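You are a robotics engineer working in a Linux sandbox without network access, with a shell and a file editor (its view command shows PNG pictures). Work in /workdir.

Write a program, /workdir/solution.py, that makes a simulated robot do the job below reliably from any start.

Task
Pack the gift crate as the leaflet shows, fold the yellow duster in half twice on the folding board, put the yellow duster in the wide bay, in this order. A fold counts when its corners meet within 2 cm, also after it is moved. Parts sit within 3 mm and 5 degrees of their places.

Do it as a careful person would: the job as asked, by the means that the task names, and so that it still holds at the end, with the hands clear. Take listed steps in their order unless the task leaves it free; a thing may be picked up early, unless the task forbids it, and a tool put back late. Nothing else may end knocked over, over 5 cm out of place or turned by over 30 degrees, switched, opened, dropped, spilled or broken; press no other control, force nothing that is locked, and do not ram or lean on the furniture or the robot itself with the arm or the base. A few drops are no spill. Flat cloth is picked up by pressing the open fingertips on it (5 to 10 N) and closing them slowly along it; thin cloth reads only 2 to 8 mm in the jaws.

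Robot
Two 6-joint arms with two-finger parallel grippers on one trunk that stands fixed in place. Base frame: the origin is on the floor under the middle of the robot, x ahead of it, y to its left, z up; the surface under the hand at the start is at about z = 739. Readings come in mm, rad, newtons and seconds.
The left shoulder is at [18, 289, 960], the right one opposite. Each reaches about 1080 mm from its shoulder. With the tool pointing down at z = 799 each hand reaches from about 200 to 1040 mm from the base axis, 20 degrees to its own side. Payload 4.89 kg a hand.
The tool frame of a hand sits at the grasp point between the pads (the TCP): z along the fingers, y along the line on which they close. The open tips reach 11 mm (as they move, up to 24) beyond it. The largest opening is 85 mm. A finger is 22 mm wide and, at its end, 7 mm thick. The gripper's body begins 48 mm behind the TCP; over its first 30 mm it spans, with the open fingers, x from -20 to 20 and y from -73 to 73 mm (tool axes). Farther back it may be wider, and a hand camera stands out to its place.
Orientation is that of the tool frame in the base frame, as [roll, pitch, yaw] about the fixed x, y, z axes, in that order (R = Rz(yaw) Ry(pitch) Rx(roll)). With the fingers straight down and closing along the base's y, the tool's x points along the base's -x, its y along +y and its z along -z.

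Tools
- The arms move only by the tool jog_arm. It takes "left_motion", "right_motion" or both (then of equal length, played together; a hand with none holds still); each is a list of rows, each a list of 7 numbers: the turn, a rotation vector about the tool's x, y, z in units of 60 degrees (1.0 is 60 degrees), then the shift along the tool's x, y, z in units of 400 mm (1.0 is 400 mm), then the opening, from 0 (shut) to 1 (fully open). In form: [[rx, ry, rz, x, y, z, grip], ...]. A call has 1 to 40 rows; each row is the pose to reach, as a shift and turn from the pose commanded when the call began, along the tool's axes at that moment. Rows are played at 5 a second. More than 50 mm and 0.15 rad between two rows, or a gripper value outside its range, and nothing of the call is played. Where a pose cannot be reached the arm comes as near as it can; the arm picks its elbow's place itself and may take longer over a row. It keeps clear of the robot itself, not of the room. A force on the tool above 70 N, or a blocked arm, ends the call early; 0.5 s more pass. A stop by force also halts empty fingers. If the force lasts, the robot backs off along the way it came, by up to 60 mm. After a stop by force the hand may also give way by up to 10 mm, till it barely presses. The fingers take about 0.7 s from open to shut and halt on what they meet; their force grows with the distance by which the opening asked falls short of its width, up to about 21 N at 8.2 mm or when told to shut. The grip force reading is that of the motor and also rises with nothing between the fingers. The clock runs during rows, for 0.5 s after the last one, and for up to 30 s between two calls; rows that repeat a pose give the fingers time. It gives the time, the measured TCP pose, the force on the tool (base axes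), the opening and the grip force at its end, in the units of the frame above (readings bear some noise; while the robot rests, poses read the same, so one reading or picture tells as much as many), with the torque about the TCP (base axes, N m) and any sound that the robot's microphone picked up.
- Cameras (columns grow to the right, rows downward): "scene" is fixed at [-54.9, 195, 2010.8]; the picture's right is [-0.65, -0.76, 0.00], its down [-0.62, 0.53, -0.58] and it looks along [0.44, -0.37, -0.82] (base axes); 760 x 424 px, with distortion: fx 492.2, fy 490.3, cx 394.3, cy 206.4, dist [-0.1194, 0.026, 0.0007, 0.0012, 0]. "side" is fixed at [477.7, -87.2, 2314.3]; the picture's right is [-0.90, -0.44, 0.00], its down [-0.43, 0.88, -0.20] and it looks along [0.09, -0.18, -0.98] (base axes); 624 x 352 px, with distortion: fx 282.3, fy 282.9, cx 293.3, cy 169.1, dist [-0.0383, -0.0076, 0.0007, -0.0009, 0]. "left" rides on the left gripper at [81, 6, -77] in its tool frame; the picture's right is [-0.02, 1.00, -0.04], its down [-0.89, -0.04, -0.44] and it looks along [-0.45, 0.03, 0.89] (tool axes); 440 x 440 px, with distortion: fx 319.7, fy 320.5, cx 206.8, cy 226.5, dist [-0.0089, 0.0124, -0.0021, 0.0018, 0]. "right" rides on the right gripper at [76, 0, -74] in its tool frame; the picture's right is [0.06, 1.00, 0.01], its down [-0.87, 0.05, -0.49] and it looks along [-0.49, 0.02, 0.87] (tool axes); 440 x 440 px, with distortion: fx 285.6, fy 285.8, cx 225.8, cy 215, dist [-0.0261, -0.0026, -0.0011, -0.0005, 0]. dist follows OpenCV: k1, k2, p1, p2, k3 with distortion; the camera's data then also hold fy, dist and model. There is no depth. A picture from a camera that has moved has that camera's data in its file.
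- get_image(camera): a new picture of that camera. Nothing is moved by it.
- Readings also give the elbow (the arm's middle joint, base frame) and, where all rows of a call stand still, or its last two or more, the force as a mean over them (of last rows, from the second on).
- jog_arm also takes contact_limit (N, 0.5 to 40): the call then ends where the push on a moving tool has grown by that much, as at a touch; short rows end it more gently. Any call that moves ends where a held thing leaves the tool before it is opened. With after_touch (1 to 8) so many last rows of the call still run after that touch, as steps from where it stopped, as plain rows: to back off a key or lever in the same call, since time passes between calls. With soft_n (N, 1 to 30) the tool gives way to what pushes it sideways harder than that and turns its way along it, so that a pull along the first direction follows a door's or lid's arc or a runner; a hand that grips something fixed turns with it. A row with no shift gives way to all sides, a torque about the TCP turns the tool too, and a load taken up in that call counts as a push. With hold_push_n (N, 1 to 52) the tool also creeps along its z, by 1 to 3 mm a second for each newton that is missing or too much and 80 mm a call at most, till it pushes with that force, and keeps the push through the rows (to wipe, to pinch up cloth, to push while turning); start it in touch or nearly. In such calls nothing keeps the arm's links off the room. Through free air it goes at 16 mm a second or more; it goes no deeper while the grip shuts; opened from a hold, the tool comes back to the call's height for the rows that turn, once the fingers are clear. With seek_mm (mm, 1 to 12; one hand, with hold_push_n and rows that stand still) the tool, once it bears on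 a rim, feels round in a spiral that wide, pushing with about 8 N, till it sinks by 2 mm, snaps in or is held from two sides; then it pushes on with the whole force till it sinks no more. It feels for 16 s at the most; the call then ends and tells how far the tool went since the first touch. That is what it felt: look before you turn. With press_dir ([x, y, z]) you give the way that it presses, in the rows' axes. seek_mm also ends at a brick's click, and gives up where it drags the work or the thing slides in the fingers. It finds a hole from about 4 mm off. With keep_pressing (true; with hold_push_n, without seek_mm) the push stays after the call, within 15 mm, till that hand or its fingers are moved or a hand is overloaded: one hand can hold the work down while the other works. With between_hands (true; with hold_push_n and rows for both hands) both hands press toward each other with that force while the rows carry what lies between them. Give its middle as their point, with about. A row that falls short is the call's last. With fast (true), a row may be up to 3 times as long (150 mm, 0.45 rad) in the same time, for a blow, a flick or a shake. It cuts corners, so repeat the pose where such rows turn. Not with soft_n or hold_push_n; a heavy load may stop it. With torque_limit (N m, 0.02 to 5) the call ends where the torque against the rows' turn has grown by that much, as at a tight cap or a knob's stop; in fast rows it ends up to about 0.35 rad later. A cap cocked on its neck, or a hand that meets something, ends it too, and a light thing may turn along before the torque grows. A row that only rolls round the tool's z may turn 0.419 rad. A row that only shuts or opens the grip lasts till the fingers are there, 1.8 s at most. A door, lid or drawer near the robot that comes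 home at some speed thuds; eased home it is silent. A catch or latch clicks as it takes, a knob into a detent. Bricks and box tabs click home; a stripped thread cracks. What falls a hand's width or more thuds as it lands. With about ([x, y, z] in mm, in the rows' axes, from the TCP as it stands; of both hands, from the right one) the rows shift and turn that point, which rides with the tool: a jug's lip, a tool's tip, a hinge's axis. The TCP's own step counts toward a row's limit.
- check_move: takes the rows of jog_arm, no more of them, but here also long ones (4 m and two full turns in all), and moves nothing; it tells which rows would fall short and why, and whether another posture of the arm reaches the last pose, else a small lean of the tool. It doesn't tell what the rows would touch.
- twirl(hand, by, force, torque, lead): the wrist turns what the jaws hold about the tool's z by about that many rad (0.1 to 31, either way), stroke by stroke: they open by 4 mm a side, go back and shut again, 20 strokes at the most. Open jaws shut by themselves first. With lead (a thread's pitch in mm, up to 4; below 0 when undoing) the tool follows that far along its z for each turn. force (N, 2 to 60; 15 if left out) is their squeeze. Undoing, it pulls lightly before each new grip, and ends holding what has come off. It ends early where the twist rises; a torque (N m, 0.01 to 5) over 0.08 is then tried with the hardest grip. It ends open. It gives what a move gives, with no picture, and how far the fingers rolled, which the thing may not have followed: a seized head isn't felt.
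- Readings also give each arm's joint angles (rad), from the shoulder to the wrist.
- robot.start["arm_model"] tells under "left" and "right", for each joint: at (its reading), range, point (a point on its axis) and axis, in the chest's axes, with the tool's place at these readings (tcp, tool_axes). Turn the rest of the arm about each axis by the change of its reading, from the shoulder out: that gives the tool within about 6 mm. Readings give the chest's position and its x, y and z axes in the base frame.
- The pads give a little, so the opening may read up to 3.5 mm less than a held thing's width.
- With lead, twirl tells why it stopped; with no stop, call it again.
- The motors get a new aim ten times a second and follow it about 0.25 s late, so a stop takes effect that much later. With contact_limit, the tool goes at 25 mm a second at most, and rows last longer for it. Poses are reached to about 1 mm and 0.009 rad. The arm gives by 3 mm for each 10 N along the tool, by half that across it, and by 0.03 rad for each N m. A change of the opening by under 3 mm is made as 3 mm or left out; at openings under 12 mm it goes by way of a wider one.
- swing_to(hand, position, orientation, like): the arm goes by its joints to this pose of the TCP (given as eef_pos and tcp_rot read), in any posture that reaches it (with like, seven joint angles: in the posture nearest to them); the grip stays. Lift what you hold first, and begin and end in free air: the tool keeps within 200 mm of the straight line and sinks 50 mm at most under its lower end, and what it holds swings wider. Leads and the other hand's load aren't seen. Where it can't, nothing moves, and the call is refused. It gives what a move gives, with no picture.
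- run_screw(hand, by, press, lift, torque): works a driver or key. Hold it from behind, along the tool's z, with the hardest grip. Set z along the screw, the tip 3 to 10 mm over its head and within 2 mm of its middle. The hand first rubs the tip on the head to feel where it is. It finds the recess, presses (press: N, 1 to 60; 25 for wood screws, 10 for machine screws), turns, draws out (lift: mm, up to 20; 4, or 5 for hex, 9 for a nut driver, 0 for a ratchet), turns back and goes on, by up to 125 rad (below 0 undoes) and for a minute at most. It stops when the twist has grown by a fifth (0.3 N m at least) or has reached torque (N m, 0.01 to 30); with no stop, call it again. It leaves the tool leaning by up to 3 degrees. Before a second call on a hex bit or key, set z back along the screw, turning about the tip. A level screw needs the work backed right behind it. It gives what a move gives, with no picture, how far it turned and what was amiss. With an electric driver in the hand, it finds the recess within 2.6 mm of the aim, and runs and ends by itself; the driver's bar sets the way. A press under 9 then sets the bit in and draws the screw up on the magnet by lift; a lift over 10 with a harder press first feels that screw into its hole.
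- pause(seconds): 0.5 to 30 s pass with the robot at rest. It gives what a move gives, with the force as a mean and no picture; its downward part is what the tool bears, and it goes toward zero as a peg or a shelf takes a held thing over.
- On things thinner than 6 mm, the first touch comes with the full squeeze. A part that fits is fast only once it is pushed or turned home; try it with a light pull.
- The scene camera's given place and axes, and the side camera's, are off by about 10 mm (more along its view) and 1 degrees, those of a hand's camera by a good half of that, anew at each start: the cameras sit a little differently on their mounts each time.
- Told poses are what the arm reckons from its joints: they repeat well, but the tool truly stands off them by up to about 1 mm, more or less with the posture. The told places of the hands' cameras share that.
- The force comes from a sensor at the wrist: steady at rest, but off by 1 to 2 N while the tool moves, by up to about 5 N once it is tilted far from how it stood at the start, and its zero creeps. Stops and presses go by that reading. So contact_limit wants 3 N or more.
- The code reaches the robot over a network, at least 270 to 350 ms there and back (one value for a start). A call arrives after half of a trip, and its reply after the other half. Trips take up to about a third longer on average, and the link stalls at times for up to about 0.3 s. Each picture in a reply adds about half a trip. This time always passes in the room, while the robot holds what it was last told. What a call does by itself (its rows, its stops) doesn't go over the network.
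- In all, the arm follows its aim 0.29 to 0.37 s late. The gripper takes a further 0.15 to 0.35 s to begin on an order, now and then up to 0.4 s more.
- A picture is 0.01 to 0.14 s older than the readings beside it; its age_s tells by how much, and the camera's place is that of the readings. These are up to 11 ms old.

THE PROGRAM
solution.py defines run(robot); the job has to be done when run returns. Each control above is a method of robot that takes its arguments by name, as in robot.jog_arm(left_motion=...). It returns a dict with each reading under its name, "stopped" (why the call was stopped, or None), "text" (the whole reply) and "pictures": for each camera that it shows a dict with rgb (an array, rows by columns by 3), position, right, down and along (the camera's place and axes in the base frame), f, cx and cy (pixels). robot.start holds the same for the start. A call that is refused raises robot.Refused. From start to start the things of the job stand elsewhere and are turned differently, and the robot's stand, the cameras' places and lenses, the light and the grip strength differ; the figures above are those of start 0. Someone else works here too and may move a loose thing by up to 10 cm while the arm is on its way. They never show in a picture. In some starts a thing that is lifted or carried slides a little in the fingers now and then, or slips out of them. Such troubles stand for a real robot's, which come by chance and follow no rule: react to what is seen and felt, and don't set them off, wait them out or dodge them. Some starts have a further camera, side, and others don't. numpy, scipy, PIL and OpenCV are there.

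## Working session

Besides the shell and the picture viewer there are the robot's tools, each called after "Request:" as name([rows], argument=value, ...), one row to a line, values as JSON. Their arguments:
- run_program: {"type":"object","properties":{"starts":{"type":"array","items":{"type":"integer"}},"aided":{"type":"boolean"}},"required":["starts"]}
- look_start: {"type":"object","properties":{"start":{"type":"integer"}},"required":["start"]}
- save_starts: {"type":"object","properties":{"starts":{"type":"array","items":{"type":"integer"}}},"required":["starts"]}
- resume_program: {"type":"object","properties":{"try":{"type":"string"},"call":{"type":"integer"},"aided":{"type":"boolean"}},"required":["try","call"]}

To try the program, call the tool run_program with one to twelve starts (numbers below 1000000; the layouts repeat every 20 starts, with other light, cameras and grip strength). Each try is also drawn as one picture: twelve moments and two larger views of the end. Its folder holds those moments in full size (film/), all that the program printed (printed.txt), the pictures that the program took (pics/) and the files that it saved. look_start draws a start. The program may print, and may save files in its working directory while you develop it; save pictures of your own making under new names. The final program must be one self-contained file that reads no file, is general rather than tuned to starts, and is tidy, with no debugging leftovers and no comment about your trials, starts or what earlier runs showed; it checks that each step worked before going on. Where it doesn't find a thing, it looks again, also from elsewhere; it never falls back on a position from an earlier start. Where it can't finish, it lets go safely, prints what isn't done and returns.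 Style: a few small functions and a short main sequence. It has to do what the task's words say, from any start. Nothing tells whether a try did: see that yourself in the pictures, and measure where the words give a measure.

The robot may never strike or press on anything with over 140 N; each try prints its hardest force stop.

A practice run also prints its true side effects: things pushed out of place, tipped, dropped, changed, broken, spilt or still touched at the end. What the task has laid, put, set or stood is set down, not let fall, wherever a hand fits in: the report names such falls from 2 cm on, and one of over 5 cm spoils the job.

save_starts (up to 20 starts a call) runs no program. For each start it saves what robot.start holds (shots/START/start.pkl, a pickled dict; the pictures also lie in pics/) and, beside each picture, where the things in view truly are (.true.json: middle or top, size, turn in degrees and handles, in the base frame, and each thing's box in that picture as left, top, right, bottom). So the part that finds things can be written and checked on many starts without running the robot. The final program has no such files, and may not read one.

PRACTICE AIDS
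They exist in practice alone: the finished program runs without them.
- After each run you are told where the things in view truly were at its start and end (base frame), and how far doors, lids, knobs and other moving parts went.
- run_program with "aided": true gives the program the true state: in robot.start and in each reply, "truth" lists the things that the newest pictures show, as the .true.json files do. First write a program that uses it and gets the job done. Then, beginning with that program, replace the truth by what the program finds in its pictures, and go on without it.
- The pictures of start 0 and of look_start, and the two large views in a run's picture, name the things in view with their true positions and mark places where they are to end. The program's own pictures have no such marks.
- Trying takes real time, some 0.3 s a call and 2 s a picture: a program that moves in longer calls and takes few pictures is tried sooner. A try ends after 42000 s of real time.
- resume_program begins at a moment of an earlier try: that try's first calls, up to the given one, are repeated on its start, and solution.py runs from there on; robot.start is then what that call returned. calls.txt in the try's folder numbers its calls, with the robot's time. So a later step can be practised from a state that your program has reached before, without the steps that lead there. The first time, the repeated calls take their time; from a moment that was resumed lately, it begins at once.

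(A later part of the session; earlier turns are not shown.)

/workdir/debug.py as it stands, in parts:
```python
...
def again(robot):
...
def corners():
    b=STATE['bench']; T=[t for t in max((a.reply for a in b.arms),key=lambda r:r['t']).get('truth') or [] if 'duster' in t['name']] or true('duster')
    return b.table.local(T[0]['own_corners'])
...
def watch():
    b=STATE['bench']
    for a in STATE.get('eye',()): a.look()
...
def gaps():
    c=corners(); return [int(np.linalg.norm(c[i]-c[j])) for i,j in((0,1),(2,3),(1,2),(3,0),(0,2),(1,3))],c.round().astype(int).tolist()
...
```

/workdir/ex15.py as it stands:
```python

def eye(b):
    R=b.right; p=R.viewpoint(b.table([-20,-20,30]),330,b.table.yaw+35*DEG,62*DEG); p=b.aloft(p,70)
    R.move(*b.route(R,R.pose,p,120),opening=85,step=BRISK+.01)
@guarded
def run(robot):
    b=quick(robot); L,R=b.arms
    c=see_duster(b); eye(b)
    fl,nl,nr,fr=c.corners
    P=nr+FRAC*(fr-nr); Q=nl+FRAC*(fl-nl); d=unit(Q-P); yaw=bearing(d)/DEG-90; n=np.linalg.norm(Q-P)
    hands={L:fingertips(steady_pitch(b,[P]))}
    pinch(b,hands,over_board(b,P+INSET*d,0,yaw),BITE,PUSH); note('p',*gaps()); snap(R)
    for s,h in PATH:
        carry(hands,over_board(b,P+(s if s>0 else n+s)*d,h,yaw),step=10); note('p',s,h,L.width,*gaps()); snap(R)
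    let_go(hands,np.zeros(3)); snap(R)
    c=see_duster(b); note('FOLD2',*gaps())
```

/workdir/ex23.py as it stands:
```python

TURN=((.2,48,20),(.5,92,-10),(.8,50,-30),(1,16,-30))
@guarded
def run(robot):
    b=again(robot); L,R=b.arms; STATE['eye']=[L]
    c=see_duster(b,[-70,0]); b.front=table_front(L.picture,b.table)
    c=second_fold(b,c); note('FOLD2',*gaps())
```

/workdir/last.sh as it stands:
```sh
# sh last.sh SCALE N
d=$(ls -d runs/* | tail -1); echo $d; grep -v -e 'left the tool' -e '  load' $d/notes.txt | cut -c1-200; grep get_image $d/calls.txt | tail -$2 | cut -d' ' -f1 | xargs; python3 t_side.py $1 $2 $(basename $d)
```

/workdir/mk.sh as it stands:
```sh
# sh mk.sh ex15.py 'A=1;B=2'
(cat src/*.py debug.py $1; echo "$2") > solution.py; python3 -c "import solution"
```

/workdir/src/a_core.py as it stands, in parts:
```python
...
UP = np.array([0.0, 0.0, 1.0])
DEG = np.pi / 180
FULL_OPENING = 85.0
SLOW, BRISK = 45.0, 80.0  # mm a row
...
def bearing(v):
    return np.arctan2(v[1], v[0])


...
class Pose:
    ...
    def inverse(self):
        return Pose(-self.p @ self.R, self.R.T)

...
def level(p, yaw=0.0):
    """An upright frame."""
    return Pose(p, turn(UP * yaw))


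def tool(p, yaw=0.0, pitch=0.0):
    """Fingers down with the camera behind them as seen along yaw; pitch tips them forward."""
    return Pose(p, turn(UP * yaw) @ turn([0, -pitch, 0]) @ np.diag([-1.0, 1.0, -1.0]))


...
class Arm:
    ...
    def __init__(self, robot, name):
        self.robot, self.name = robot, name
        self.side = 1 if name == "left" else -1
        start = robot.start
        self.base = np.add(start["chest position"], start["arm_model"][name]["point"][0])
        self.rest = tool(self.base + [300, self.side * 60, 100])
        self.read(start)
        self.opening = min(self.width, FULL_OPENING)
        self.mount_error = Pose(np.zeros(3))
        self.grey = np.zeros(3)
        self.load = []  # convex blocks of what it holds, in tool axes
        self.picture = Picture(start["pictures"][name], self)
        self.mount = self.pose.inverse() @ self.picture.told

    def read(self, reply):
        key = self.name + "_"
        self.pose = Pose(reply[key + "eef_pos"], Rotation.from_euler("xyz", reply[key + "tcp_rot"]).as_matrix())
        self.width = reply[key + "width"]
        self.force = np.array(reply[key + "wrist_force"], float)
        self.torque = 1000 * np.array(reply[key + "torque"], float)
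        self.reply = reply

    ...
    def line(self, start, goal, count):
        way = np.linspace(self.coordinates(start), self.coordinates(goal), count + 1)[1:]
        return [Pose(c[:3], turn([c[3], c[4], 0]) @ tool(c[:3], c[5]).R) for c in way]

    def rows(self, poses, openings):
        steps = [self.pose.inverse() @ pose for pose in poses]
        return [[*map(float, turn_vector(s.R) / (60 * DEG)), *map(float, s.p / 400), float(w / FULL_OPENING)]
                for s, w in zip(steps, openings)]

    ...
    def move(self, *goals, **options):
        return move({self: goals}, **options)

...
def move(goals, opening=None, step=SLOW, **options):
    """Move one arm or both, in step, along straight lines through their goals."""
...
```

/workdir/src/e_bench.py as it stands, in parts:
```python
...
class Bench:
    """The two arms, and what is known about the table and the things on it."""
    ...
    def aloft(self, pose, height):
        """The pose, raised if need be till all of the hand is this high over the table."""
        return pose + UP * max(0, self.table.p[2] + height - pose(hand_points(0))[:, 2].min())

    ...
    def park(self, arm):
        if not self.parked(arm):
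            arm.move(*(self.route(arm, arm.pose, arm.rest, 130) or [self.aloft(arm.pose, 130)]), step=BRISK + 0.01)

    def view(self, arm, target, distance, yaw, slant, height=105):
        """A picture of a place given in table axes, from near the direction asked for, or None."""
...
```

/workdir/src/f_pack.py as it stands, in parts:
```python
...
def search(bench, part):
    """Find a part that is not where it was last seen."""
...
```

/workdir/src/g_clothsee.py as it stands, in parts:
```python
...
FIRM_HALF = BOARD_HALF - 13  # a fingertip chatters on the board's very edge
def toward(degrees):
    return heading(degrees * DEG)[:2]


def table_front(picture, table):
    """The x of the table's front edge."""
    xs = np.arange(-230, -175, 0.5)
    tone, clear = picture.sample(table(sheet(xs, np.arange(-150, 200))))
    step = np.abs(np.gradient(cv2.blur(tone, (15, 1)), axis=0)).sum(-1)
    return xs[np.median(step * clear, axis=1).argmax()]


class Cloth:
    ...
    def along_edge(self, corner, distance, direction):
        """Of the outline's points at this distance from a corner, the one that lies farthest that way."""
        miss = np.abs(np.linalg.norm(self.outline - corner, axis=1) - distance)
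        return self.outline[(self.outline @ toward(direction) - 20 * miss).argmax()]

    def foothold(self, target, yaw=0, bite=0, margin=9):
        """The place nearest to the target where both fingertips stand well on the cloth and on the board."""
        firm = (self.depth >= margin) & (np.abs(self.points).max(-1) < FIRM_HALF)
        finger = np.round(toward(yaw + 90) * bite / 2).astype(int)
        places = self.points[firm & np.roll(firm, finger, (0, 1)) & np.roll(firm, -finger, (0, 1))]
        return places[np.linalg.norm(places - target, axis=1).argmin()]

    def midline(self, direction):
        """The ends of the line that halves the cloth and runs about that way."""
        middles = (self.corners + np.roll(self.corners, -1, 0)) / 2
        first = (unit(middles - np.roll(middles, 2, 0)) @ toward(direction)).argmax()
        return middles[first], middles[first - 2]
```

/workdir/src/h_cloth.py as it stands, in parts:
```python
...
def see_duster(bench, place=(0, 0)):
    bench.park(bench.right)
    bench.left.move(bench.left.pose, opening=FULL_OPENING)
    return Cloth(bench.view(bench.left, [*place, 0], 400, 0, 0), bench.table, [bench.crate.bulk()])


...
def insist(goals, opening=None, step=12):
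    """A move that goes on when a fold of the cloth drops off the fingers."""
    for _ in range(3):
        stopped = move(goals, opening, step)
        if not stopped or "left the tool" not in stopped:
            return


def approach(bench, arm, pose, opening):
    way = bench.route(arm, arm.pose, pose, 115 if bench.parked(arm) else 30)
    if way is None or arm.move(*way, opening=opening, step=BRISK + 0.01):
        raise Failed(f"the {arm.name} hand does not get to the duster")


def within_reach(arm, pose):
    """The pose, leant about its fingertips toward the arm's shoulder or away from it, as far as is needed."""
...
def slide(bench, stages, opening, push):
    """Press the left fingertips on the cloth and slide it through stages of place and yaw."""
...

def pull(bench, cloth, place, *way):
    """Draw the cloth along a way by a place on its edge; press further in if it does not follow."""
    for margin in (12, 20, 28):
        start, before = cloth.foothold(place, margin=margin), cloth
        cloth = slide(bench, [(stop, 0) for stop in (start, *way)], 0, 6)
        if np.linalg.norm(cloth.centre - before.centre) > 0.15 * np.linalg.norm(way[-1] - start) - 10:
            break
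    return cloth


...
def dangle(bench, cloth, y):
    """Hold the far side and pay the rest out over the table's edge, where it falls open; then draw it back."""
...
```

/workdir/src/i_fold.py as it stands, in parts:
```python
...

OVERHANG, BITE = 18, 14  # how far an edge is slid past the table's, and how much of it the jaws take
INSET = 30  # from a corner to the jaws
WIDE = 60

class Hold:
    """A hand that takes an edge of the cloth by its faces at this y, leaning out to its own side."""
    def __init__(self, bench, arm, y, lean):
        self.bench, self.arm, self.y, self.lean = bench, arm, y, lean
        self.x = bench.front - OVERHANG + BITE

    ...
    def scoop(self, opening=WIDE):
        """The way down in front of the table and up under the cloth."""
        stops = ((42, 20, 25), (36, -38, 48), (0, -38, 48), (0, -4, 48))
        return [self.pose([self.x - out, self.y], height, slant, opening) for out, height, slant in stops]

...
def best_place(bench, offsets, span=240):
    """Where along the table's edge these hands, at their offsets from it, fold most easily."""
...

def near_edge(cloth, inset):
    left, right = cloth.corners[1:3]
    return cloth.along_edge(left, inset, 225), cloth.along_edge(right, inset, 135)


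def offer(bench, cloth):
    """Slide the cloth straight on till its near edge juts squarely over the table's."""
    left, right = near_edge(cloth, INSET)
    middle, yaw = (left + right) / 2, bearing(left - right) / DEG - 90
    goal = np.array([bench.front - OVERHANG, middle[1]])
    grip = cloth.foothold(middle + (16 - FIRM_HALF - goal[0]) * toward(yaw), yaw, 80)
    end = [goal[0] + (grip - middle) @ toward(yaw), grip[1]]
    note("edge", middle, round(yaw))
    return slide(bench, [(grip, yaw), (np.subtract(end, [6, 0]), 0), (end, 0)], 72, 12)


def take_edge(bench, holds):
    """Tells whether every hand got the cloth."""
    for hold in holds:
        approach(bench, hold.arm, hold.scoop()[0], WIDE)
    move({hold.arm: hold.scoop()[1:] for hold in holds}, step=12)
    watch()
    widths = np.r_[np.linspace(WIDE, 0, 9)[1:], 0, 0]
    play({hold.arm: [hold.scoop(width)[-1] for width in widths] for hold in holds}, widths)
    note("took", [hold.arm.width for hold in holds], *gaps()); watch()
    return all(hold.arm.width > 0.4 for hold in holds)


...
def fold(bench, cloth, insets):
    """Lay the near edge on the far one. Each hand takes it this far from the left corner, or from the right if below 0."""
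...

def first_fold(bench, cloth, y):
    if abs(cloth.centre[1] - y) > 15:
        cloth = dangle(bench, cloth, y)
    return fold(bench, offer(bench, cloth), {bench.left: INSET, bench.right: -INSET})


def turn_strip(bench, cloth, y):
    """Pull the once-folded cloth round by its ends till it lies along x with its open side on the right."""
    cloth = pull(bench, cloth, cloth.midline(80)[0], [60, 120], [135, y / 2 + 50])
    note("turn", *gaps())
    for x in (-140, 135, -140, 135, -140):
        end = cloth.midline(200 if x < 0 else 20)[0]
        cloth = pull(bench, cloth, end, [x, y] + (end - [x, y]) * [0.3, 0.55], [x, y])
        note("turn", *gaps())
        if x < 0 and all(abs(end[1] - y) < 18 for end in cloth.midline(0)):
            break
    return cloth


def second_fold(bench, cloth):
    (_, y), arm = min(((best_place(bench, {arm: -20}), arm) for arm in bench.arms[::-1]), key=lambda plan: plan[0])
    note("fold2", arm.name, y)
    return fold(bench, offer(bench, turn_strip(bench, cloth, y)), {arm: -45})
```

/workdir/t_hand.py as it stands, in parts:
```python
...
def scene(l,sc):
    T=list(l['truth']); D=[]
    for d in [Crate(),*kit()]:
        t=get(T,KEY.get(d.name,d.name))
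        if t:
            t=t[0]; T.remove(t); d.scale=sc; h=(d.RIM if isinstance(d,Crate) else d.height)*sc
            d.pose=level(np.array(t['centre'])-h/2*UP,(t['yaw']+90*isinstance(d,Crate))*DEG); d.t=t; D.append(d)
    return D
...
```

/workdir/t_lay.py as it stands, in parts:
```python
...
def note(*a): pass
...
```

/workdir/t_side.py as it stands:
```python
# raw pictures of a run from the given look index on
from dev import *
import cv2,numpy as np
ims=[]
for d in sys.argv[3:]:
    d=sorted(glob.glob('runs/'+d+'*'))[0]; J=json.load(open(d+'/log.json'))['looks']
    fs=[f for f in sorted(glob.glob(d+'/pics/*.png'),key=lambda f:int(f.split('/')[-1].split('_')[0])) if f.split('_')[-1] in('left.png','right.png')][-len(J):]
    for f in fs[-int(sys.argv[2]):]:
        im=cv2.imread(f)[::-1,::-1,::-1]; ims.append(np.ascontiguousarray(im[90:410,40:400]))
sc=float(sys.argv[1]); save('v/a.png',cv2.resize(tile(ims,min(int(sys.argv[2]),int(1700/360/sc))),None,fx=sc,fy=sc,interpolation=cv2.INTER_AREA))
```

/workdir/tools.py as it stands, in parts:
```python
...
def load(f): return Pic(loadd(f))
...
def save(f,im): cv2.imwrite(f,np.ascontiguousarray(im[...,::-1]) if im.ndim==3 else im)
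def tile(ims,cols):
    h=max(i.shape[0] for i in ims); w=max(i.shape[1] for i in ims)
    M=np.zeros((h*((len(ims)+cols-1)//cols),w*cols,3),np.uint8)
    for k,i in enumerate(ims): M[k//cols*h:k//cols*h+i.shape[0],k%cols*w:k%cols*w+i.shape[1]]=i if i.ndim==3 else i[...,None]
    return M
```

```bash
cd /workdir && sh last.sh 0.9 10
```

```text
runs/054_start53
812   see 0.47 [135. 263.] 1.074 2 [127 259 125 238]
812 fold2 left 80
833   see 0.5 [272. 130.] 1.072 48 [263 126 255 119]
833 turn [12, 3, 257, 258, 261, 255] [[21, -140, 6], [19, -133, 16], [190, 59, 2], [190, 56, 1]]
854   see 0.47 [274. 131.] 1.108 -4 [268 118 242 121]
854 turn [7, 3, 240, 235, 236, 239] [[-136, 18, 9], [-139, 21, 14], [101, 1, 8], [99, -1, 6]]
854 edge [-153.48   81.  ] 11
872   see 0.47 [263. 131.] 1.096 -13 [258 116 235 123]
872 holds [(84, 45, ([-4.05, 26.98]))]
885 took [2.9] [25, 3, 241, 247, 249, 239] [[-231, 39, -3], [-222, 44, 20], [11, -18, 8], [9, -20, 6]]
888 p 0.2 [1.9] [18, 3, 199, 196, 198, 198] [[-177, 22, 57], [-171, 33, 71], [11, -18, 8], [9, -20, 6]]
891 p 0.5 [1.9] [18, 5, 156, 149, 150, 155] [[-102, 6, 101], [-96, 17, 114], [14, -19, 9], [10, -20, 6]]
894 p 0.8 [1.9] [17, 7, 78, 76, 78, 77] [[-43, -11, 61], [-31, -1, 69], [16, -19, 9], [10, -20, 6]]
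896 p 1 [1.9] [18, 8, 28, 25, 29, 30] [[-5, -23, 27], [7, -12, 35], [17, -19, 9], [10, -20, 6]]
900 p 1.09 [16.0] [18, 7, 6, 16, 23, 2] [[-5, -25, 8], [12, -19, 8], [18, -19, 7], [11, -20, 6]]
901 p 1.05 [16.0] [18, 7, 6, 16, 23, 2] [[-5, -25, 8], [12, -19, 8], [18, -19, 7], [11, -20, 6]]
906   see 0.27 [139. 139.] 1.083 -12 [130 129 136 120]
906 FOLD2 [18, 7, 6, 16, 23, 2] [[-5, -25, 8], [12, -19, 8], [18, -19, 7], [11, -20, 6]]
429 433 443 453 464 467 469 474 478 481
```

View /workdir/v/a.png

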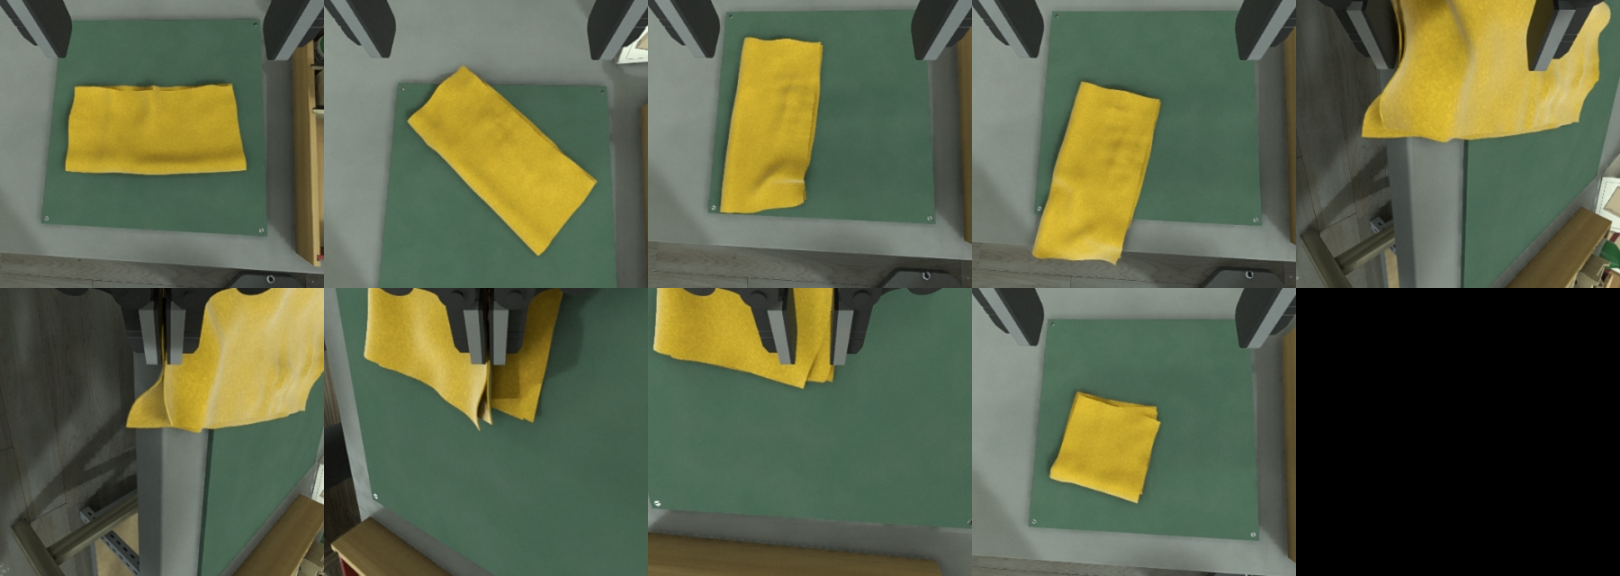

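```bash
cd /workdir
python3 - <<'E'
s=open('src/h_cloth.py').read()
s=s.replace('''def pull(bench, cloth, place, *way):
    """Draw the cloth along a way by a place on its edge; press further in if it does not follow."""
''','''def pull(bench, cloth, place, *way, twist=0):
    """Draw the cloth along a way by a place on its edge; press further in if it does not follow."""
    yaws = np.linspace(-twist / 2, twist / 2, 1 + len(way))
''').replace("[(stop, 0) for stop in (start, *way)]","list(zip((start, *way), yaws))")
open('src/h_cloth.py','w').write(s)
s=open('src/i_fold.py').read()
s=s.replace("WIDE = 60","WIDE = 68").replace("(36, -38, 48), (0, -38, 48)","(36, -33, 48), (0, -33, 48)")
a=s.index('def near_edge'); b=s.index('def take_edge')
s=s[:a]+'''def near_edge(cloth, inset):
    """The point of the near edge this far from its left corner, or from its right one if below 0."""
    return cloth.along_edge(cloth.corners[1 if inset > 0 else 2], abs(inset), 180 + 45 * np.sign(inset))


def offer(bench, cloth, edge, yaw, y):
    """Slide the cloth out of this yaw till a point of its edge juts over the table's, with the cloth's middle at y."""
    goal = bench.front - OVERHANG
    ahead = 16 - FIRM_HALF - goal + (edge - cloth.centre) @ toward(yaw)
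    grip = cloth.foothold(cloth.centre + ahead * toward(yaw), yaw, 80)
    x = goal + (grip - edge) @ toward(yaw)
    note("edge", edge, round(yaw))
    return slide(bench, [(grip, yaw), ([(grip[0] + x) / 2, y], 0), ([x, y], 0)], 72, 12)


'''+s[b:]
i=s.index('def first_fold')
s=s[:i]+'''def first_fold(bench, cloth, y):
    if abs(cloth.centre[1] - y) > 15:
        cloth = dangle(bench, cloth, y)
    left, right = near_edge(cloth, INSET), near_edge(cloth, -INSET)
    cloth = offer(bench, cloth, (left + right) / 2, bearing(left - right) / DEG - 90, cloth.centre[1])
    return fold(bench, cloth, {bench.left: INSET, bench.right: -INSET})


def lengthwise(cloth):
    """The direction of the once-folded cloth, in degrees."""
    return bearing(np.subtract(*cloth.midline(20))) / DEG


def turn_strip(bench, cloth, y):
    """Pull the once-folded cloth round by its ends till it lies along x with its open side on the right."""
    cloth = pull(bench, cloth, cloth.midline(80)[0], [60, 120], [135, y / 2 + 40], twist=-40)
    note("turn", *gaps())
    for x in (-140, 135, -140, 135, -140):
        end = cloth.midline(200 if x < 0 else 20)[0]
        cloth = pull(bench, cloth, end, [x, y] + (end - [x, y]) * [0.5, 0.15], [x, y], twist=-lengthwise(cloth))
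        note("turn", *gaps())
        if x < 0 and all(abs(end[1] - y) < 18 for end in cloth.midline(0)):
            break
    return cloth


def second_fold(bench, cloth):
    (_, y), arm = min(((best_place(bench, {arm: -35}), arm) for arm in bench.arms[::-1]), key=lambda plan: plan[0])
    note("fold2", arm.name, y)
    cloth = turn_strip(bench, cloth, y)
    return fold(bench, offer(bench, cloth, near_edge(cloth, -INSET), lengthwise(cloth), y), {arm: -INSET})


def put_away(bench, cloth):
    """Take the packet by its last fold and trail it over the crate's wall into the bay."""
    cloth = offer(bench, cloth, cloth.midline(180)[0], cloth.yaw, -25)
    hold, bay = Hold(bench, bench.right, cloth.middle[1] - 10, 0), bench.table.inverse() @ bench.crate.bay()
    take_edge(bench, [hold])
    tail, end = np.array([hold.x + 100, hold.y]), BITE - cloth.size[0] / 2 - 3
    way = [hold.pose(tail - 82 * toward(yaw), 55, 35, 0, yaw) for yaw in np.linspace(0, 90 + bay.yaw / DEG, 5)]
    way += [hold.pose(bay([10, y, 0])[:2], height, slant, 0, 90 + bay.yaw / DEG)
            for y, height, slant in ((110, 66, 35), (-15, 70, 35), (end + 8, 62, 25), (end, 18, 0))]
    for pose in way:
        insist({hold.arm: [within_reach(hold.arm, pose)]}, step=10)
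        note("c", hold.arm.width, *gaps())
    watch()
    insist({hold.arm: [hold.arm.pose]}, 18)
    insist({hold.arm: [hold.arm.pose + 40 * UP]}, step=5)
    hold.arm.move(bench.aloft(hold.arm.pose, 115))
    hold.arm.move(hold.arm.pose, opening=FULL_OPENING)
    return bench.view(hold.arm, bay.p, 300, 60, 0)
'''
open('src/i_fold.py','w').write(s)
E
cat >> ex23.py <<'E'
    STATE['eye']=[R]; put_away(b,c); note('END',*gaps())
E
sh mk.sh ex23.py ''
```

```text
(no output)
```

Request:
resume_program(try="053_start53", call=428, aided=true)

```text
start 53: the program ran to its end; ended at 971 s after 86 calls; force stops 0; side effects: none; picture: runs/055_start53/film.png
truly, at the start (base frame, mm): long pale divider middle [829.0, 63.0, 772.0], turned -77.0 degrees; short dark divider middle [761.0, 48.0, 772.0], turned -77.0 degrees; long pale divider middle [727.0, 40.0, 772.0], turned 103.0 degrees; short dark divider middle [795.0, 55.0, 772.0], turned -77.0 degrees; name board middle [863.0, 71.0, 772.0], turned 103.0 degrees; feed bottle middle [584.0, -3.0, 792.0], turned 75.0 degrees; twine spool middle [658.0, -40.0, 780.0], turned 153.0 degrees; oil bottle middle [597.0, -100.0, 792.0], turned 27.0 degrees; seedling pot middle [533.0, -33.0, 779.0], turned -76.0 degrees; wax jar middle [559.0, 80.0, 779.0], turned -110.0 degrees; seedling pot middle [660.0, 96.0, 779.0], turned 20.0 degrees; yellow duster middle [571.0, 527.0, 769.0], its own corners [[622.0, 634.0, 770.0], [665.0, 566.0, 757.0], [501.0, 420.0, 753.0], [473.0, 575.0, 753.0]], 37% lying open; folding board top [583.0, 531.0, 752.0], turned -77.0 degrees; wide bay top [562.0, 227.0, 753.0], turned -79.0 degrees; gift crate middle [621.0, 238.0, 771.0], turned -79.0 degrees
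truly, at the end (base frame, mm): long pale divider middle [652.0, 244.0, 773.0], turned -79.0 degrees; short dark divider middle [710.0, 226.0, 773.0], turned 11.0 degrees; long pale divider middle [710.0, 255.0, 773.0], turned 101.0 degrees; short dark divider middle [700.0, 282.0, 773.0], turned 11.0 degrees; name board middle [477.0, 213.0, 773.0], turned 101.0 degrees; feed bottle middle [728.0, 317.0, 798.0], turned 99.0 degrees; twine spool middle [740.0, 260.0, 786.0], turned -177.0 degrees; oil bottle middle [750.0, 205.0, 798.0], turned 56.0 degrees; seedling pot middle [670.0, 306.0, 785.0], turned 10.0 degrees; wax jar middle [681.0, 249.0, 785.0], turned -145.0 degrees; seedling pot middle [691.0, 195.0, 785.0], turned 11.0 degrees; yellow duster middle [440.0, 472.0, 755.0], its own corners [[511.0, 433.0, 758.0], [511.0, 438.0, 755.0], [513.0, 432.0, 754.0], [510.0, 427.0, 753.0]], 24% lying open; folding board top [583.0, 531.0, 752.0], turned -77.0 degrees; wide bay top [562.0, 227.0, 753.0], turned -79.0 degrees; gift crate middle [621.0, 238.0, 771.0], turned -79.0 degrees
```

```bash
cd /workdir && sh last.sh 0.75 12
```

```text
runs/055_start53
812   see 0.47 [135. 263.] 1.077 2 [127 259 124 239]
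812 fold2 left 90
835   see 0.5 [271. 134.] 1.058 47 [267 127 245 124]
835 turn [12, 7, 245, 243, 248, 240] [[17, -138, 6], [15, -131, 17], [184, 47, 6], [182, 41, 2]]
856   see 0.5 [274. 133.] 1.058 -6 [266 125 262 125]
856 turn [11, 5, 260, 263, 266, 258] [[-157, 28, 6], [-151, 32, 15], [108, 3, 9], [105, -1, 6]]
874   see 0.49 [274. 133.] 1.068 1 [266 125 265 122]
874 turn [11, 7, 261, 262, 267, 257] [[-126, 21, 6], [-120, 26, 15], [141, 28, 8], [137, 23, 6]]
891   see 0.5 [275. 133.] 1.068 0 [266 125 268 122]
891 turn [11, 6, 260, 262, 266, 256] [[-149, 25, 6], [-143, 30, 15], [117, 26, 8], [113, 22, 6]]
891 edge [-150.22   56.  ] 1
899 !! left None [0.19 0.02 7.14] press slide
910   see 0.49 [268. 133.] 1.067 0 [260 125 255 124]
910 holds [(59, 45, ([31.83, 61.33]))]
920 took [1.9] [14, 6, 251, 254, 258, 247] [[-215, 30, 8], [-207, 38, 18], [44, 28, 8], [40, 23, 6]]
924 p 0.2 [1.9] [10, 6, 203, 207, 211, 199] [[-162, 30, 55], [-153, 36, 57], [44, 28, 8], [40, 23, 6]]
927 p 0.5 [1.9] [11, 6, 150, 156, 158, 148] [[-83, 31, 102], [-75, 39, 100], [44, 28, 8], [40, 23, 6]]
930 p 0.8 [1.9] [9, 6, 67, 70, 71, 66] [[-8, 33, 57], [-4, 40, 54], [44, 28, 8], [40, 23, 6]]
932 p 1 [1.9] [7, 6, 13, 19, 17, 17] [[39, 32, 24], [42, 36, 19], [45, 28, 8], [41, 24, 6]]
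936 p 1.09 [16.0] [6, 6, 7, 9, 5, 13] [[43, 31, 11], [46, 35, 7], [45, 28, 7], [41, 23, 6]]
938 p 1.05 [16.0] [6, 6, 7, 9, 5, 13] [[43, 31, 11], [46, 35, 7], [45, 28, 7], [41, 23, 6]]
943   see 0.26 [135. 136.] 1.089 -1 [126 130 126 129]
943 FOLD2 [6, 6, 7, 9, 5, 13] [[43, 31, 11], [46, 35, 7], [45, 28, 7], [41, 23, 6]]
943 edge [-83.84  91.51] -1
950 !! left None [0.51 0.   7.84] press slide
964   see 0.24 [127. 132.] 1.1 0 [115 129 118 115]
970 !! right the arm fell short [ 0.52 -0.35 82.93] move approach
970 >> right hand OOR: row 14 (row 14: the arm would meet the other arm; short by 40.0 mm and 0.0 rad)
970 CRASH [('run', 1660), ('put_away', 1532), ('take_edge', 1454), ('approach', 1305)] Failed('the right hand does not get to the duster')
433 444 454 464 474 485 488 490 495 499 502 513
```

View /workdir/v/a.png

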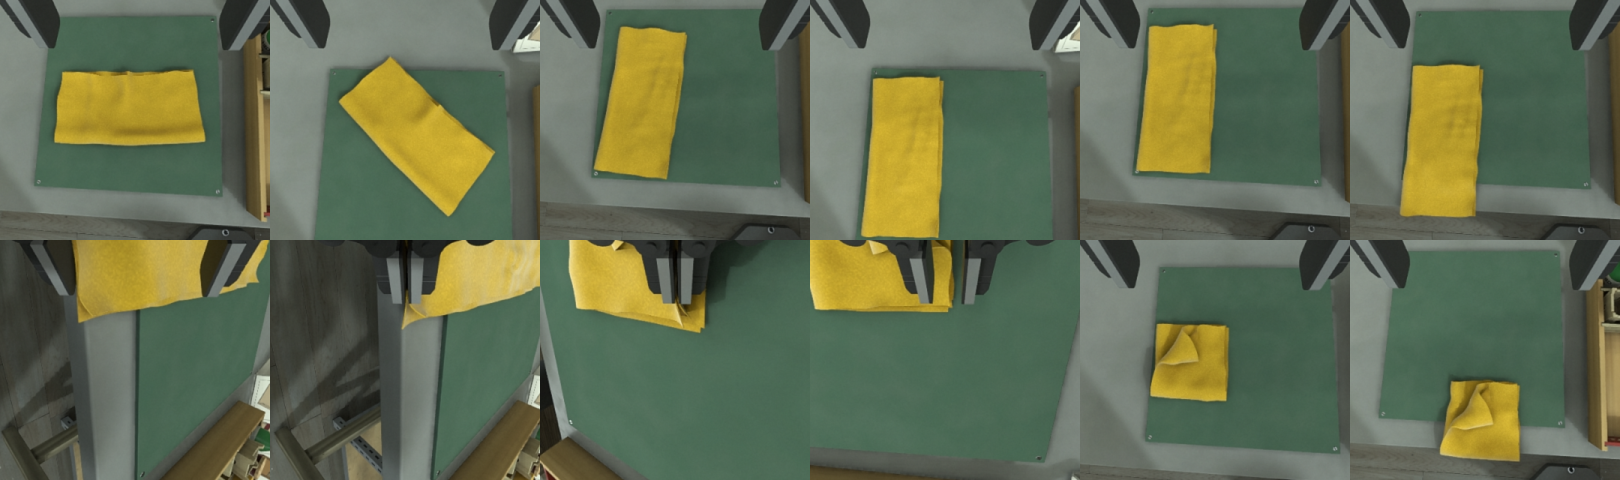

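```bash
cd /workdir
python3 - <<'E'
s=open('src/i_fold.py').read()
s=s.replace("OVERHANG, BITE = 18, 14","OVERHANG, BITE = 23, 14").replace("self.x = bench.front - OVERHANG + BITE","self.x = bench.front - 4")
s=s.replace("INSET = 30  # from a corner to the jaws","INSET, LONE_INSET = 30, 52  # from a corner to the jaws, with two hands and with one")
s=s.replace("near_edge(cloth, -INSET), lengthwise(cloth), y), {arm: -INSET})","near_edge(cloth, -LONE_INSET), lengthwise(cloth), y), {arm: -LONE_INSET})").replace("{arm: -35}","{arm: -15}")
s=s.replace('''    for hold in holds:
        approach(''','''    for arm in set(bench.arms) - {hold.arm for hold in holds}:
        bench.park(arm)
    for hold in holds:
        approach(''')
s=s.replace("< 18 for end","< 26 for end")
open('src/i_fold.py','w').write(s)
E
sh mk.sh ex23.py ''
```

```text
(no output)
```

Request:
resume_program(try="053_start53", call=428, aided=true)

```text
start 53: the program ran to its end; ended at 938 s after 69 calls; force stops 0; side effects: none; picture: runs/056_start53/film.png
truly, at the start (base frame, mm): long pale divider middle [829.0, 63.0, 772.0], turned -77.0 degrees; short dark divider middle [761.0, 48.0, 772.0], turned -77.0 degrees; long pale divider middle [727.0, 40.0, 772.0], turned 103.0 degrees; short dark divider middle [795.0, 55.0, 772.0], turned -77.0 degrees; name board middle [863.0, 71.0, 772.0], turned 103.0 degrees; feed bottle middle [584.0, -3.0, 792.0], turned 75.0 degrees; twine spool middle [658.0, -40.0, 780.0], turned 153.0 degrees; oil bottle middle [597.0, -100.0, 792.0], turned 27.0 degrees; seedling pot middle [533.0, -33.0, 779.0], turned -76.0 degrees; wax jar middle [559.0, 80.0, 779.0], turned -110.0 degrees; seedling pot middle [660.0, 96.0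, 779.0], turned 20.0 degrees; yellow duster middle [571.0, 527.0, 769.0], its own corners [[622.0, 634.0, 770.0], [665.0, 566.0, 757.0], [501.0, 420.0, 753.0], [473.0, 575.0, 753.0]], 37% lying open; folding board top [583.0, 531.0, 752.0], turned -77.0 degrees; wide bay top [562.0, 227.0, 753.0], turned -79.0 degrees; gift crate middle [621.0, 238.0, 771.0], turned -79.0 degrees
truly, at the end (base frame, mm): long pale divider middle [652.0, 244.0, 773.0], turned -79.0 degrees; short dark divider middle [710.0, 226.0, 773.0], turned 11.0 degrees; long pale divider middle [710.0, 255.0, 773.0], turned 101.0 degrees; short dark divider middle [700.0, 282.0, 773.0], turned 11.0 degrees; name board middle [477.0, 213.0, 773.0], turned 101.0 degrees; feed bottle middle [728.0, 317.0, 798.0], turned 99.0 degrees; twine spool middle [740.0, 260.0, 786.0], turned -177.0 degrees; oil bottle middle [750.0, 205.0, 798.0], turned 56.0 degrees; seedling pot middle [670.0, 306.0, 785.0], turned 10.0 degrees; wax jar middle [681.0, 249.0, 785.0], turned -145.0 degrees; seedling pot middle [691.0, 195.0, 785.0], turned 11.0 degrees; yellow duster middle [439.0, 467.0, 753.0], its own corners [[504.0, 419.0, 768.0], [513.0, 425.0, 754.0], [513.0, 427.0, 753.0], [512.0, 424.0, 753.0]], 25% lying open; folding board top [583.0, 531.0, 752.0], turned -77.0 degrees; wide bay top [562.0, 227.0, 753.0], turned -79.0 degrees; gift crate middle [621.0, 238.0, 771.0], turned -79.0 degrees
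```

```bash
cd /workdir && sh last.sh 0.75 12
```

```text
runs/056_start53
812   see 0.47 [135. 263.] 1.077 2 [127 259 124 239]
812 fold2 left 70
833   see 0.5 [269. 135.] 1.065 46 [266 127 240 124]
833 turn [12, 6, 239, 239, 243, 236] [[15, -141, 6], [14, -135, 17], [184, 34, 8], [182, 30, 3]]
854   see 0.51 [274. 132.] 1.062 -2 [266 123 262 125]
854 turn [11, 5, 259, 263, 265, 257] [[-152, 7, 6], [-146, 11, 15], [113, -1, 10], [111, -4, 6]]
854 edge [-151.   60.] -2
876   see 0.48 [266. 133.] 1.075 0 [259 119 252 125]
876 holds [(66, 45, ([21.84, 58.15]))]
887 took [1.9] [19, 4, 255, 261, 264, 253] [[-226, 11, -1], [-217, 14, 16], [38, 6, 9], [35, 4, 6]]
890 p 0.2 [1.9] [16, 4, 204, 217, 219, 202] [[-174, 10, 64], [-158, 13, 66], [38, 6, 9], [35, 4, 6]]
893 p 0.5 [1.9] [17, 4, 144, 157, 158, 144] [[-86, 6, 107], [-73, 16, 101], [38, 6, 9], [35, 4, 6]]
896 p 0.8 [1.9] [23, 4, 58, 76, 76, 59] [[-15, 5, 64], [0, 18, 51], [38, 6, 9], [35, 4, 6]]
898 p 1 [1.9] [10, 4, 13, 22, 21, 15] [[32, 2, 27], [38, 8, 21], [42, 6, 8], [40, 4, 6]]
902 p 1.09 [16.0] [7, 3, 1, 7, 9, 2] [[37, 2, 13], [41, 6, 7], [42, 6, 6], [40, 4, 6]]
904 p 1.05 [16.0] [7, 3, 1, 7, 9, 2] [[37, 2, 13], [41, 6, 7], [42, 6, 6], [40, 4, 6]]
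909   see 0.26 [136. 135.] 1.089 1 [131 130 127 128]
909 FOLD2 [7, 3, 1, 7, 9, 2] [[37, 2, 13], [41, 6, 7], [42, 6, 6], [40, 4, 6]]
909 edge [-88.24  66.52] 1
916 !! left None [ 0.15 -0.31  8.14] press slide
931   see 0.25 [130. 133.] 1.121 2 [118 129 120 125]
938 !! right the arm fell short [-1.24 -0.06 81.33] move approach
938 >> right hand OOR: row 14 (row 14: the arm would meet the other arm; short by 39.0 mm and 0.0 rad)
938 CRASH [('run', 1662), ('put_away', 1534), ('take_edge', 1456), ('approach', 1305)] Failed('the right hand does not get to the duster')
428 429 433 443 453 466 469 471 476 480 483 495
```

View /workdir/v/a.png

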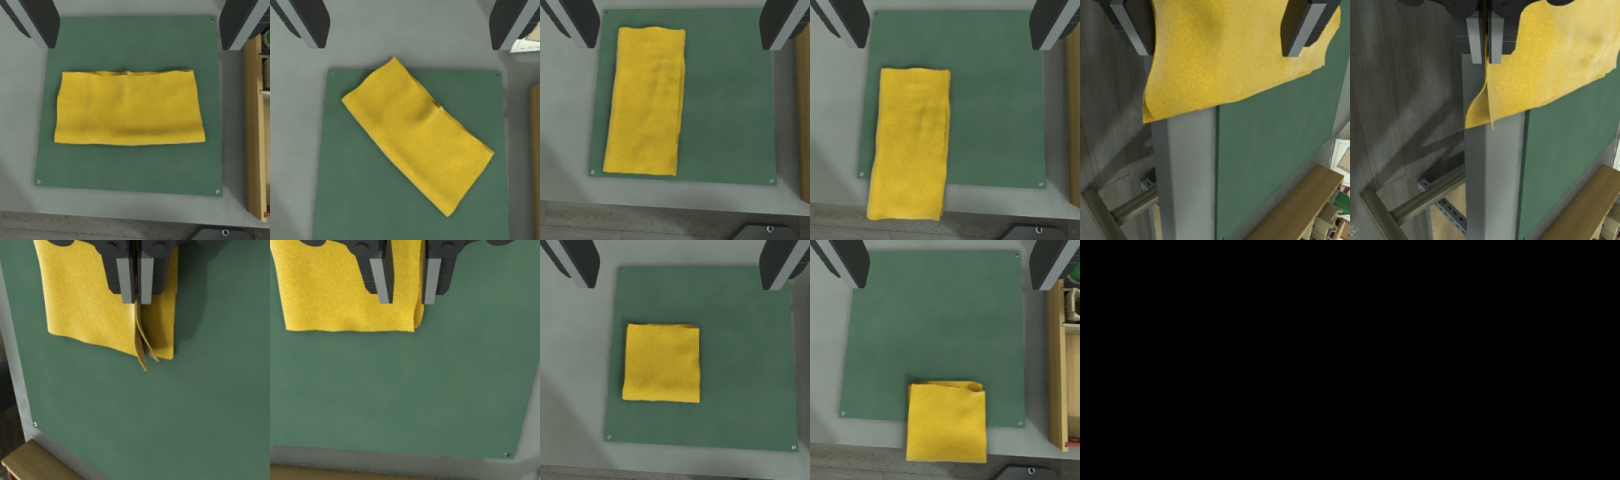

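```bash
cd /workdir
python3 - <<'E'
s=open('src/a_core.py').read()
s=s.replace("self.rest = tool(self.base + [300, self.side * 60, 100])","self.rest = tool(self.base + ([230, 380, 100] if name == \"left\" else [300, -60, 100]))")
open('src/a_core.py','w').write(s)
s=open('src/i_fold.py').read()
s=s.replace("def offer(bench, cloth, edge, yaw, y):","def offer(bench, cloth, edge, yaw, y, opening=72):").replace("ahead = 16 - FIRM_HALF","ahead = 6 - FIRM_HALF").replace("yaw, 80)\n    x = goal","yaw, opening + 8)\n    x = goal").replace("0)], 72, 12)","0)], opening, 12)")
s=s.replace("cloth.yaw, -25)","cloth.yaw, -25, 36)")
open('src/i_fold.py','w').write(s)
E
cat > ex24.py <<'E'

@guarded
def run(robot):
    b=again(robot); L,R=b.arms
    c=see_duster(b,[-70,0]); b.front=table_front(L.picture,b.table)
    STATE['eye']=[R]; put_away(b,c); note('END',*gaps())
E
sh mk.sh ex24.py ''
```

```text
(no output)
```

Request:
resume_program(try="056_start53", call=483, aided=true)

```text
start 53: the program ran to its end; ended at 942 s after 17 calls; force stops 0; side effects: none; picture: runs/057_start53/film.png
truly, at the start (base frame, mm): long pale divider middle [829.0, 63.0, 772.0], turned -77.0 degrees; short dark divider middle [761.0, 48.0, 772.0], turned -77.0 degrees; long pale divider middle [727.0, 40.0, 772.0], turned 103.0 degrees; short dark divider middle [795.0, 55.0, 772.0], turned -77.0 degrees; name board middle [863.0, 71.0, 772.0], turned 103.0 degrees; feed bottle middle [584.0, -3.0, 792.0], turned 75.0 degrees; twine spool middle [658.0, -40.0, 780.0], turned 153.0 degrees; oil bottle middle [597.0, -100.0, 792.0], turned 27.0 degrees; seedling pot middle [533.0, -33.0, 779.0], turned -76.0 degrees; wax jar middle [559.0, 80.0, 779.0], turned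 -110.0 degrees; seedling pot middle [660.0, 96.0, 779.0], turned 20.0 degrees; yellow duster middle [571.0, 527.0, 769.0], its own corners [[622.0, 634.0, 770.0], [665.0, 566.0, 757.0], [501.0, 420.0, 753.0], [473.0, 575.0, 753.0]], 37% lying open; folding board top [583.0, 531.0, 752.0], turned -77.0 degrees; wide bay top [562.0, 227.0, 753.0], turned -79.0 degrees; gift crate middle [621.0, 238.0, 771.0], turned -79.0 degrees
truly, at the end (base frame, mm): long pale divider middle [652.0, 244.0, 773.0], turned -79.0 degrees; short dark divider middle [710.0, 226.0, 773.0], turned 11.0 degrees; long pale divider middle [710.0, 255.0, 773.0], turned 101.0 degrees; short dark divider middle [700.0, 282.0, 773.0], turned 11.0 degrees; name board middle [477.0, 213.0, 773.0], turned 101.0 degrees; feed bottle middle [728.0, 317.0, 798.0], turned 99.0 degrees; twine spool middle [740.0, 260.0, 786.0], turned -177.0 degrees; oil bottle middle [750.0, 205.0, 798.0], turned 56.0 degrees; seedling pot middle [670.0, 306.0, 785.0], turned 10.0 degrees; wax jar middle [681.0, 249.0, 785.0], turned -145.0 degrees; seedling pot middle [691.0, 195.0, 785.0], turned 11.0 degrees; yellow duster middle [437.0, 463.0, 753.0], its own corners [[505.0, 416.0, 760.0], [510.0, 421.0, 754.0], [510.0, 422.0, 753.0], [509.0, 420.0, 753.0]], 25% lying open; folding board top [583.0, 531.0, 752.0], turned -77.0 degrees; wide bay top [562.0, 227.0, 753.0], turned -79.0 degrees; gift crate middle [621.0, 238.0, 771.0], turned -79.0 degrees; blue work shorts middle [501.0, 1044.0, 774.0], its own corners (two of the hem, then the upper outer ends) [[562.0, 1013.0, 748.0], [519.0, 1113.0, 748.0], [518.0, 1108.0, 787.0], [570.0, 1071.0, 749.0]], the middle of its top edge [481.0, 1130.0, 778.0],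 25% lying open
```

```bash
cd /workdir && sh last.sh 0.75 6
```

```text
runs/057_start53
914   see 0.26 [136. 137.] 1.082 0 [132 131 128 129]
914 edge [-87.75  67.02] 0
934   see 0.25 [129. 132.] 1.113 2 [122 128 120 124]
942 !! right the arm fell short [  0.12 -94.17 103.93] move approach
942 >> right hand OOR: row 12 (row 12: the arm would meet the other arm; short by 17.0 mm and 0.017 rad)
942 CRASH [('run', 1660), ('put_away', 1534), ('take_edge', 1456), ('approach', 1305)] Failed('the right hand does not get to the duster')
476 480 483 484 488 498
```

View /workdir/v/a.png

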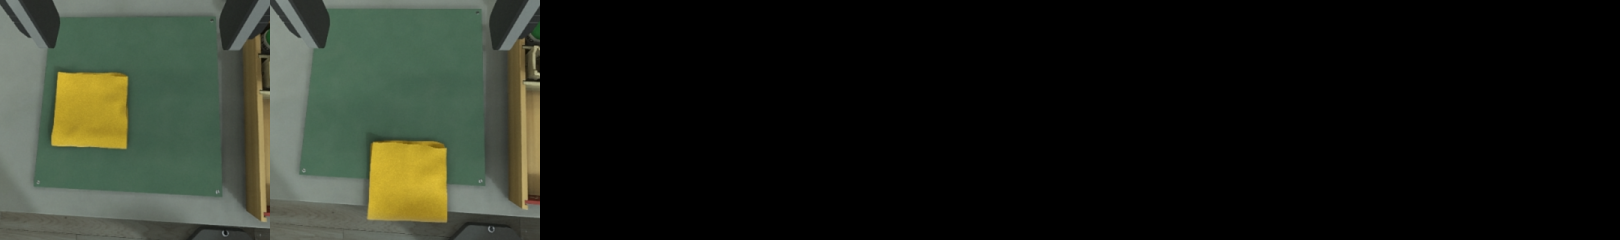

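```bash
cd /workdir
sed -i 's/\[230, 380, 100\] if name == "left" else \[300, -60, 100\]))/[-40, 320, 100] if name == "left" else [300, -60, 100]), (self.side + 1) * 45 * DEG)/' src/a_core.py
cat > ex21.py <<'E'

@guarded
def run(robot):
    import pickle,re
    b=Bench(robot); L,R=b.arms; R.move(R.rest); L.move(tool(L.base+[300,250,100],45*DEG),L.rest,step=BRISK); out=[]; b.front=-204.5
    robot.get_image(camera='scene')
    for s,t in sorted(pickle.load(open('/workdir/cal/tables.pkl','rb')).values(),key=lambda v:v[0]):
        b.table=level(t[:3],t[3]); line=[]
        for lean in(0,15,30,45):
            for y in(-90,-60,-30,0):
                h=Hold(b,R,y,lean); S=h.scoop()
                P=[R.pose,b.aloft(S[0],115)]+S+[h.pose([-160,y],48,20)]
                Q=[p for a,c in zip(P,P[1:]) for p in R.line(a,c,5)]
                txt=robot.check_move(right_motion=R.rows(Q,[65]*len(Q)))['text']; out.append(txt)
                m=re.search(r'row (\d+)',txt)
                line.append(('B' if 'body' in txt else 'A' if 'other arm' in txt else 'x')+m.group(1).ljust(2) if m else '.  ')
            line.append('|')
        note('%2d'%s,*line)
    open('texts.txt','w').write('\n'.join(out))
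E
sh mk.sh ex21.py ''
```

```text
(no output)
```

Request:
run_program(starts=[2], aided=true)

```text
start 2: the program ran to its end; ended at 130 s after 323 calls; force stops 0; side effects: none; picture: runs/058_start2/film.png
truly, at the start (base frame, mm): long pale divider middle [713.0, 52.0, 764.0], turned -77.0 degrees; short dark divider middle [648.0, 41.0, 764.0], turned -76.0 degrees; long pale divider middle [746.0, 60.0, 764.0], turned -77.0 degrees; short dark divider middle [683.0, 36.0, 764.0], turned -77.0 degrees; name board middle [614.0, 38.0, 764.0], turned -74.0 degrees; feed bottle middle [501.0, 56.0, 783.0], turned -84.0 degrees; twine spool middle [497.0, -128.0, 771.0], turned -44.0 degrees; oil bottle middle [430.0, 38.0, 783.0], turned 61.0 degrees; seedling pot middle [576.0, -70.0, 771.0], turned -84.0 degrees; wax jar middle [527.0, -1.0, 770.0], turned 102.0 degrees; seedling pot middle [448.0, -63.0, 771.0], turned -60.0 degrees; yellow duster middle [439.0, 507.0, 761.0], its own corners [[501.0, 590.0, 759.0], [524.0, 527.0, 752.0], [342.0, 417.0, 746.0], [409.0, 580.0, 754.0]], 34% lying open; folding board top [462.0, 516.0, 745.0], turned -77.0 degrees; wide bay top [468.0, 241.0, 746.0], turned -83.0 degrees; gift crate middle [524.0, 248.0, 763.0], turned -83.0 degrees; wooden pot middle [888.0, -220.0, 1208.0], turned -74.0 degrees
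truly, at the end (base frame, mm): long pale divider middle [713.0, 52.0, 764.0], turned -77.0 degrees; short dark divider middle [648.0, 41.0, 764.0], turned -76.0 degrees; long pale divider middle [746.0, 60.0, 764.0], turned -77.0 degrees; short dark divider middle [683.0, 36.0, 764.0], turned -77.0 degrees; name board middle [614.0, 38.0, 764.0], turned -74.0 degrees; feed bottle middle [501.0, 56.0, 783.0], turned -84.0 degrees; twine spool middle [497.0, -128.0, 771.0], turned -44.0 degrees; oil bottle middle [430.0, 38.0, 783.0], turned 61.0 degrees; seedling pot middle [576.0, -70.0, 771.0], turned -84.0 degrees; wax jar middle [527.0, -1.0, 770.0], turned 102.0 degrees; seedling pot middle [448.0, -63.0, 771.0], turned -60.0 degrees; yellow duster middle [439.0, 507.0, 761.0], its own corners [[501.0, 590.0, 759.0], [524.0, 527.0, 752.0], [342.0, 417.0, 746.0], [409.0, 580.0, 754.0]], 34% lying open; folding board top [462.0, 516.0, 745.0], turned -77.0 degrees; wide bay top [468.0, 241.0, 746.0], turned -83.0 degrees
```

```bash
cd /workdir && cut -d' ' -f2- runs/058*/notes.txt; python3 -c "
from dev import *
import cv2
save('v/a.png',tile([cv2.resize(cv2.imread(f)[...,::-1],(560,316)) for f in [sorted(glob.glob('runs/058*/pics/*scene.png'))[-1]]+sorted(glob.glob('shots/*/pics/*side.png'))[:5]],3))"
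```

```text
 0 .   .   .   .   | .   .   .   .   | .   .   .   .   | .   .   .   .   |
 1 .   .   .   .   | .   .   .   .   | .   .   .   .   | .   .   .   .   |
 2 A5  A5  A5  A5  | A5  A5  A5  A5  | A5  A5  A5  A5  | B12 B12 A5  A5  |
 3 B14 A5  A5  A5  | B14 B14 A5  A5  | B14 B14 B14 A5  | B12 B12 B12 B12 |
 4 .   .   .   .   | B15 B15 B15 B15 | B14 B14 B14 B14 | B13 B14 B14 B15 |
 5 B16 A5  A5  A5  | B15 B15 A5  A5  | B14 B14 B14 A5  | .   .   .   .   |
 6 .   .   .   .   | B15 B16 B16 .   | B14 B15 B15 B15 | .   .   .   .   |
 7 .   .   .   .   | .   .   .   .   | .   .   .   .   | .   .   .   .   |
 8 .   A5  A5  A5  | B15 A5  A5  A5  | B14 B14 A5  A5  | .   B15 B15 B14 |
 9 B16 A5  A5  A5  | B15 B15 B15 A5  | B15 B15 B14 B14 | .   .   .   .   |
10 .   .   .   A5  | B15 B16 B16 B16 | B14 B14 B14 B14 | B12 B12 B12 B13 |
11 .   .   .   .   | B15 B15 B15 B15 | B13 B13 B13 B14 | B11 B12 B12 B12 |
12 .   A5  A5  A5  | B15 B15 B15 A5  | B14 B14 B14 B14 | .   .   .   .   |
13 A5  A5  A5  A5  | B15 B15 A5  A5  | .   .   .   .   | .   .   .   .   |
14 .   A5  A5  A5  | B15 B15 B15 B15 | B15 B15 B15 B15 | .   .   .   .   |
15 .   .   .   .   | B15 B15 B15 B16 | B15 B15 B15 B15 | .   .   .   .   |
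16 .   .   .   .   | B15 B15 B15 B15 | B13 B13 B13 B13 | B12 B12 B12 B12 |
17 .   .   .   .   | .   .   .   .   | .   .   .   .   | .   .   .   .   |
18 .   .   .   A5  | B15 B15 B15 A5  | B14 B14 B14 B14 | .   .   .   .   |
19 .   .   .   .   | .   .   .   .   | .   .   .   .   | .   .   .   .   |
```

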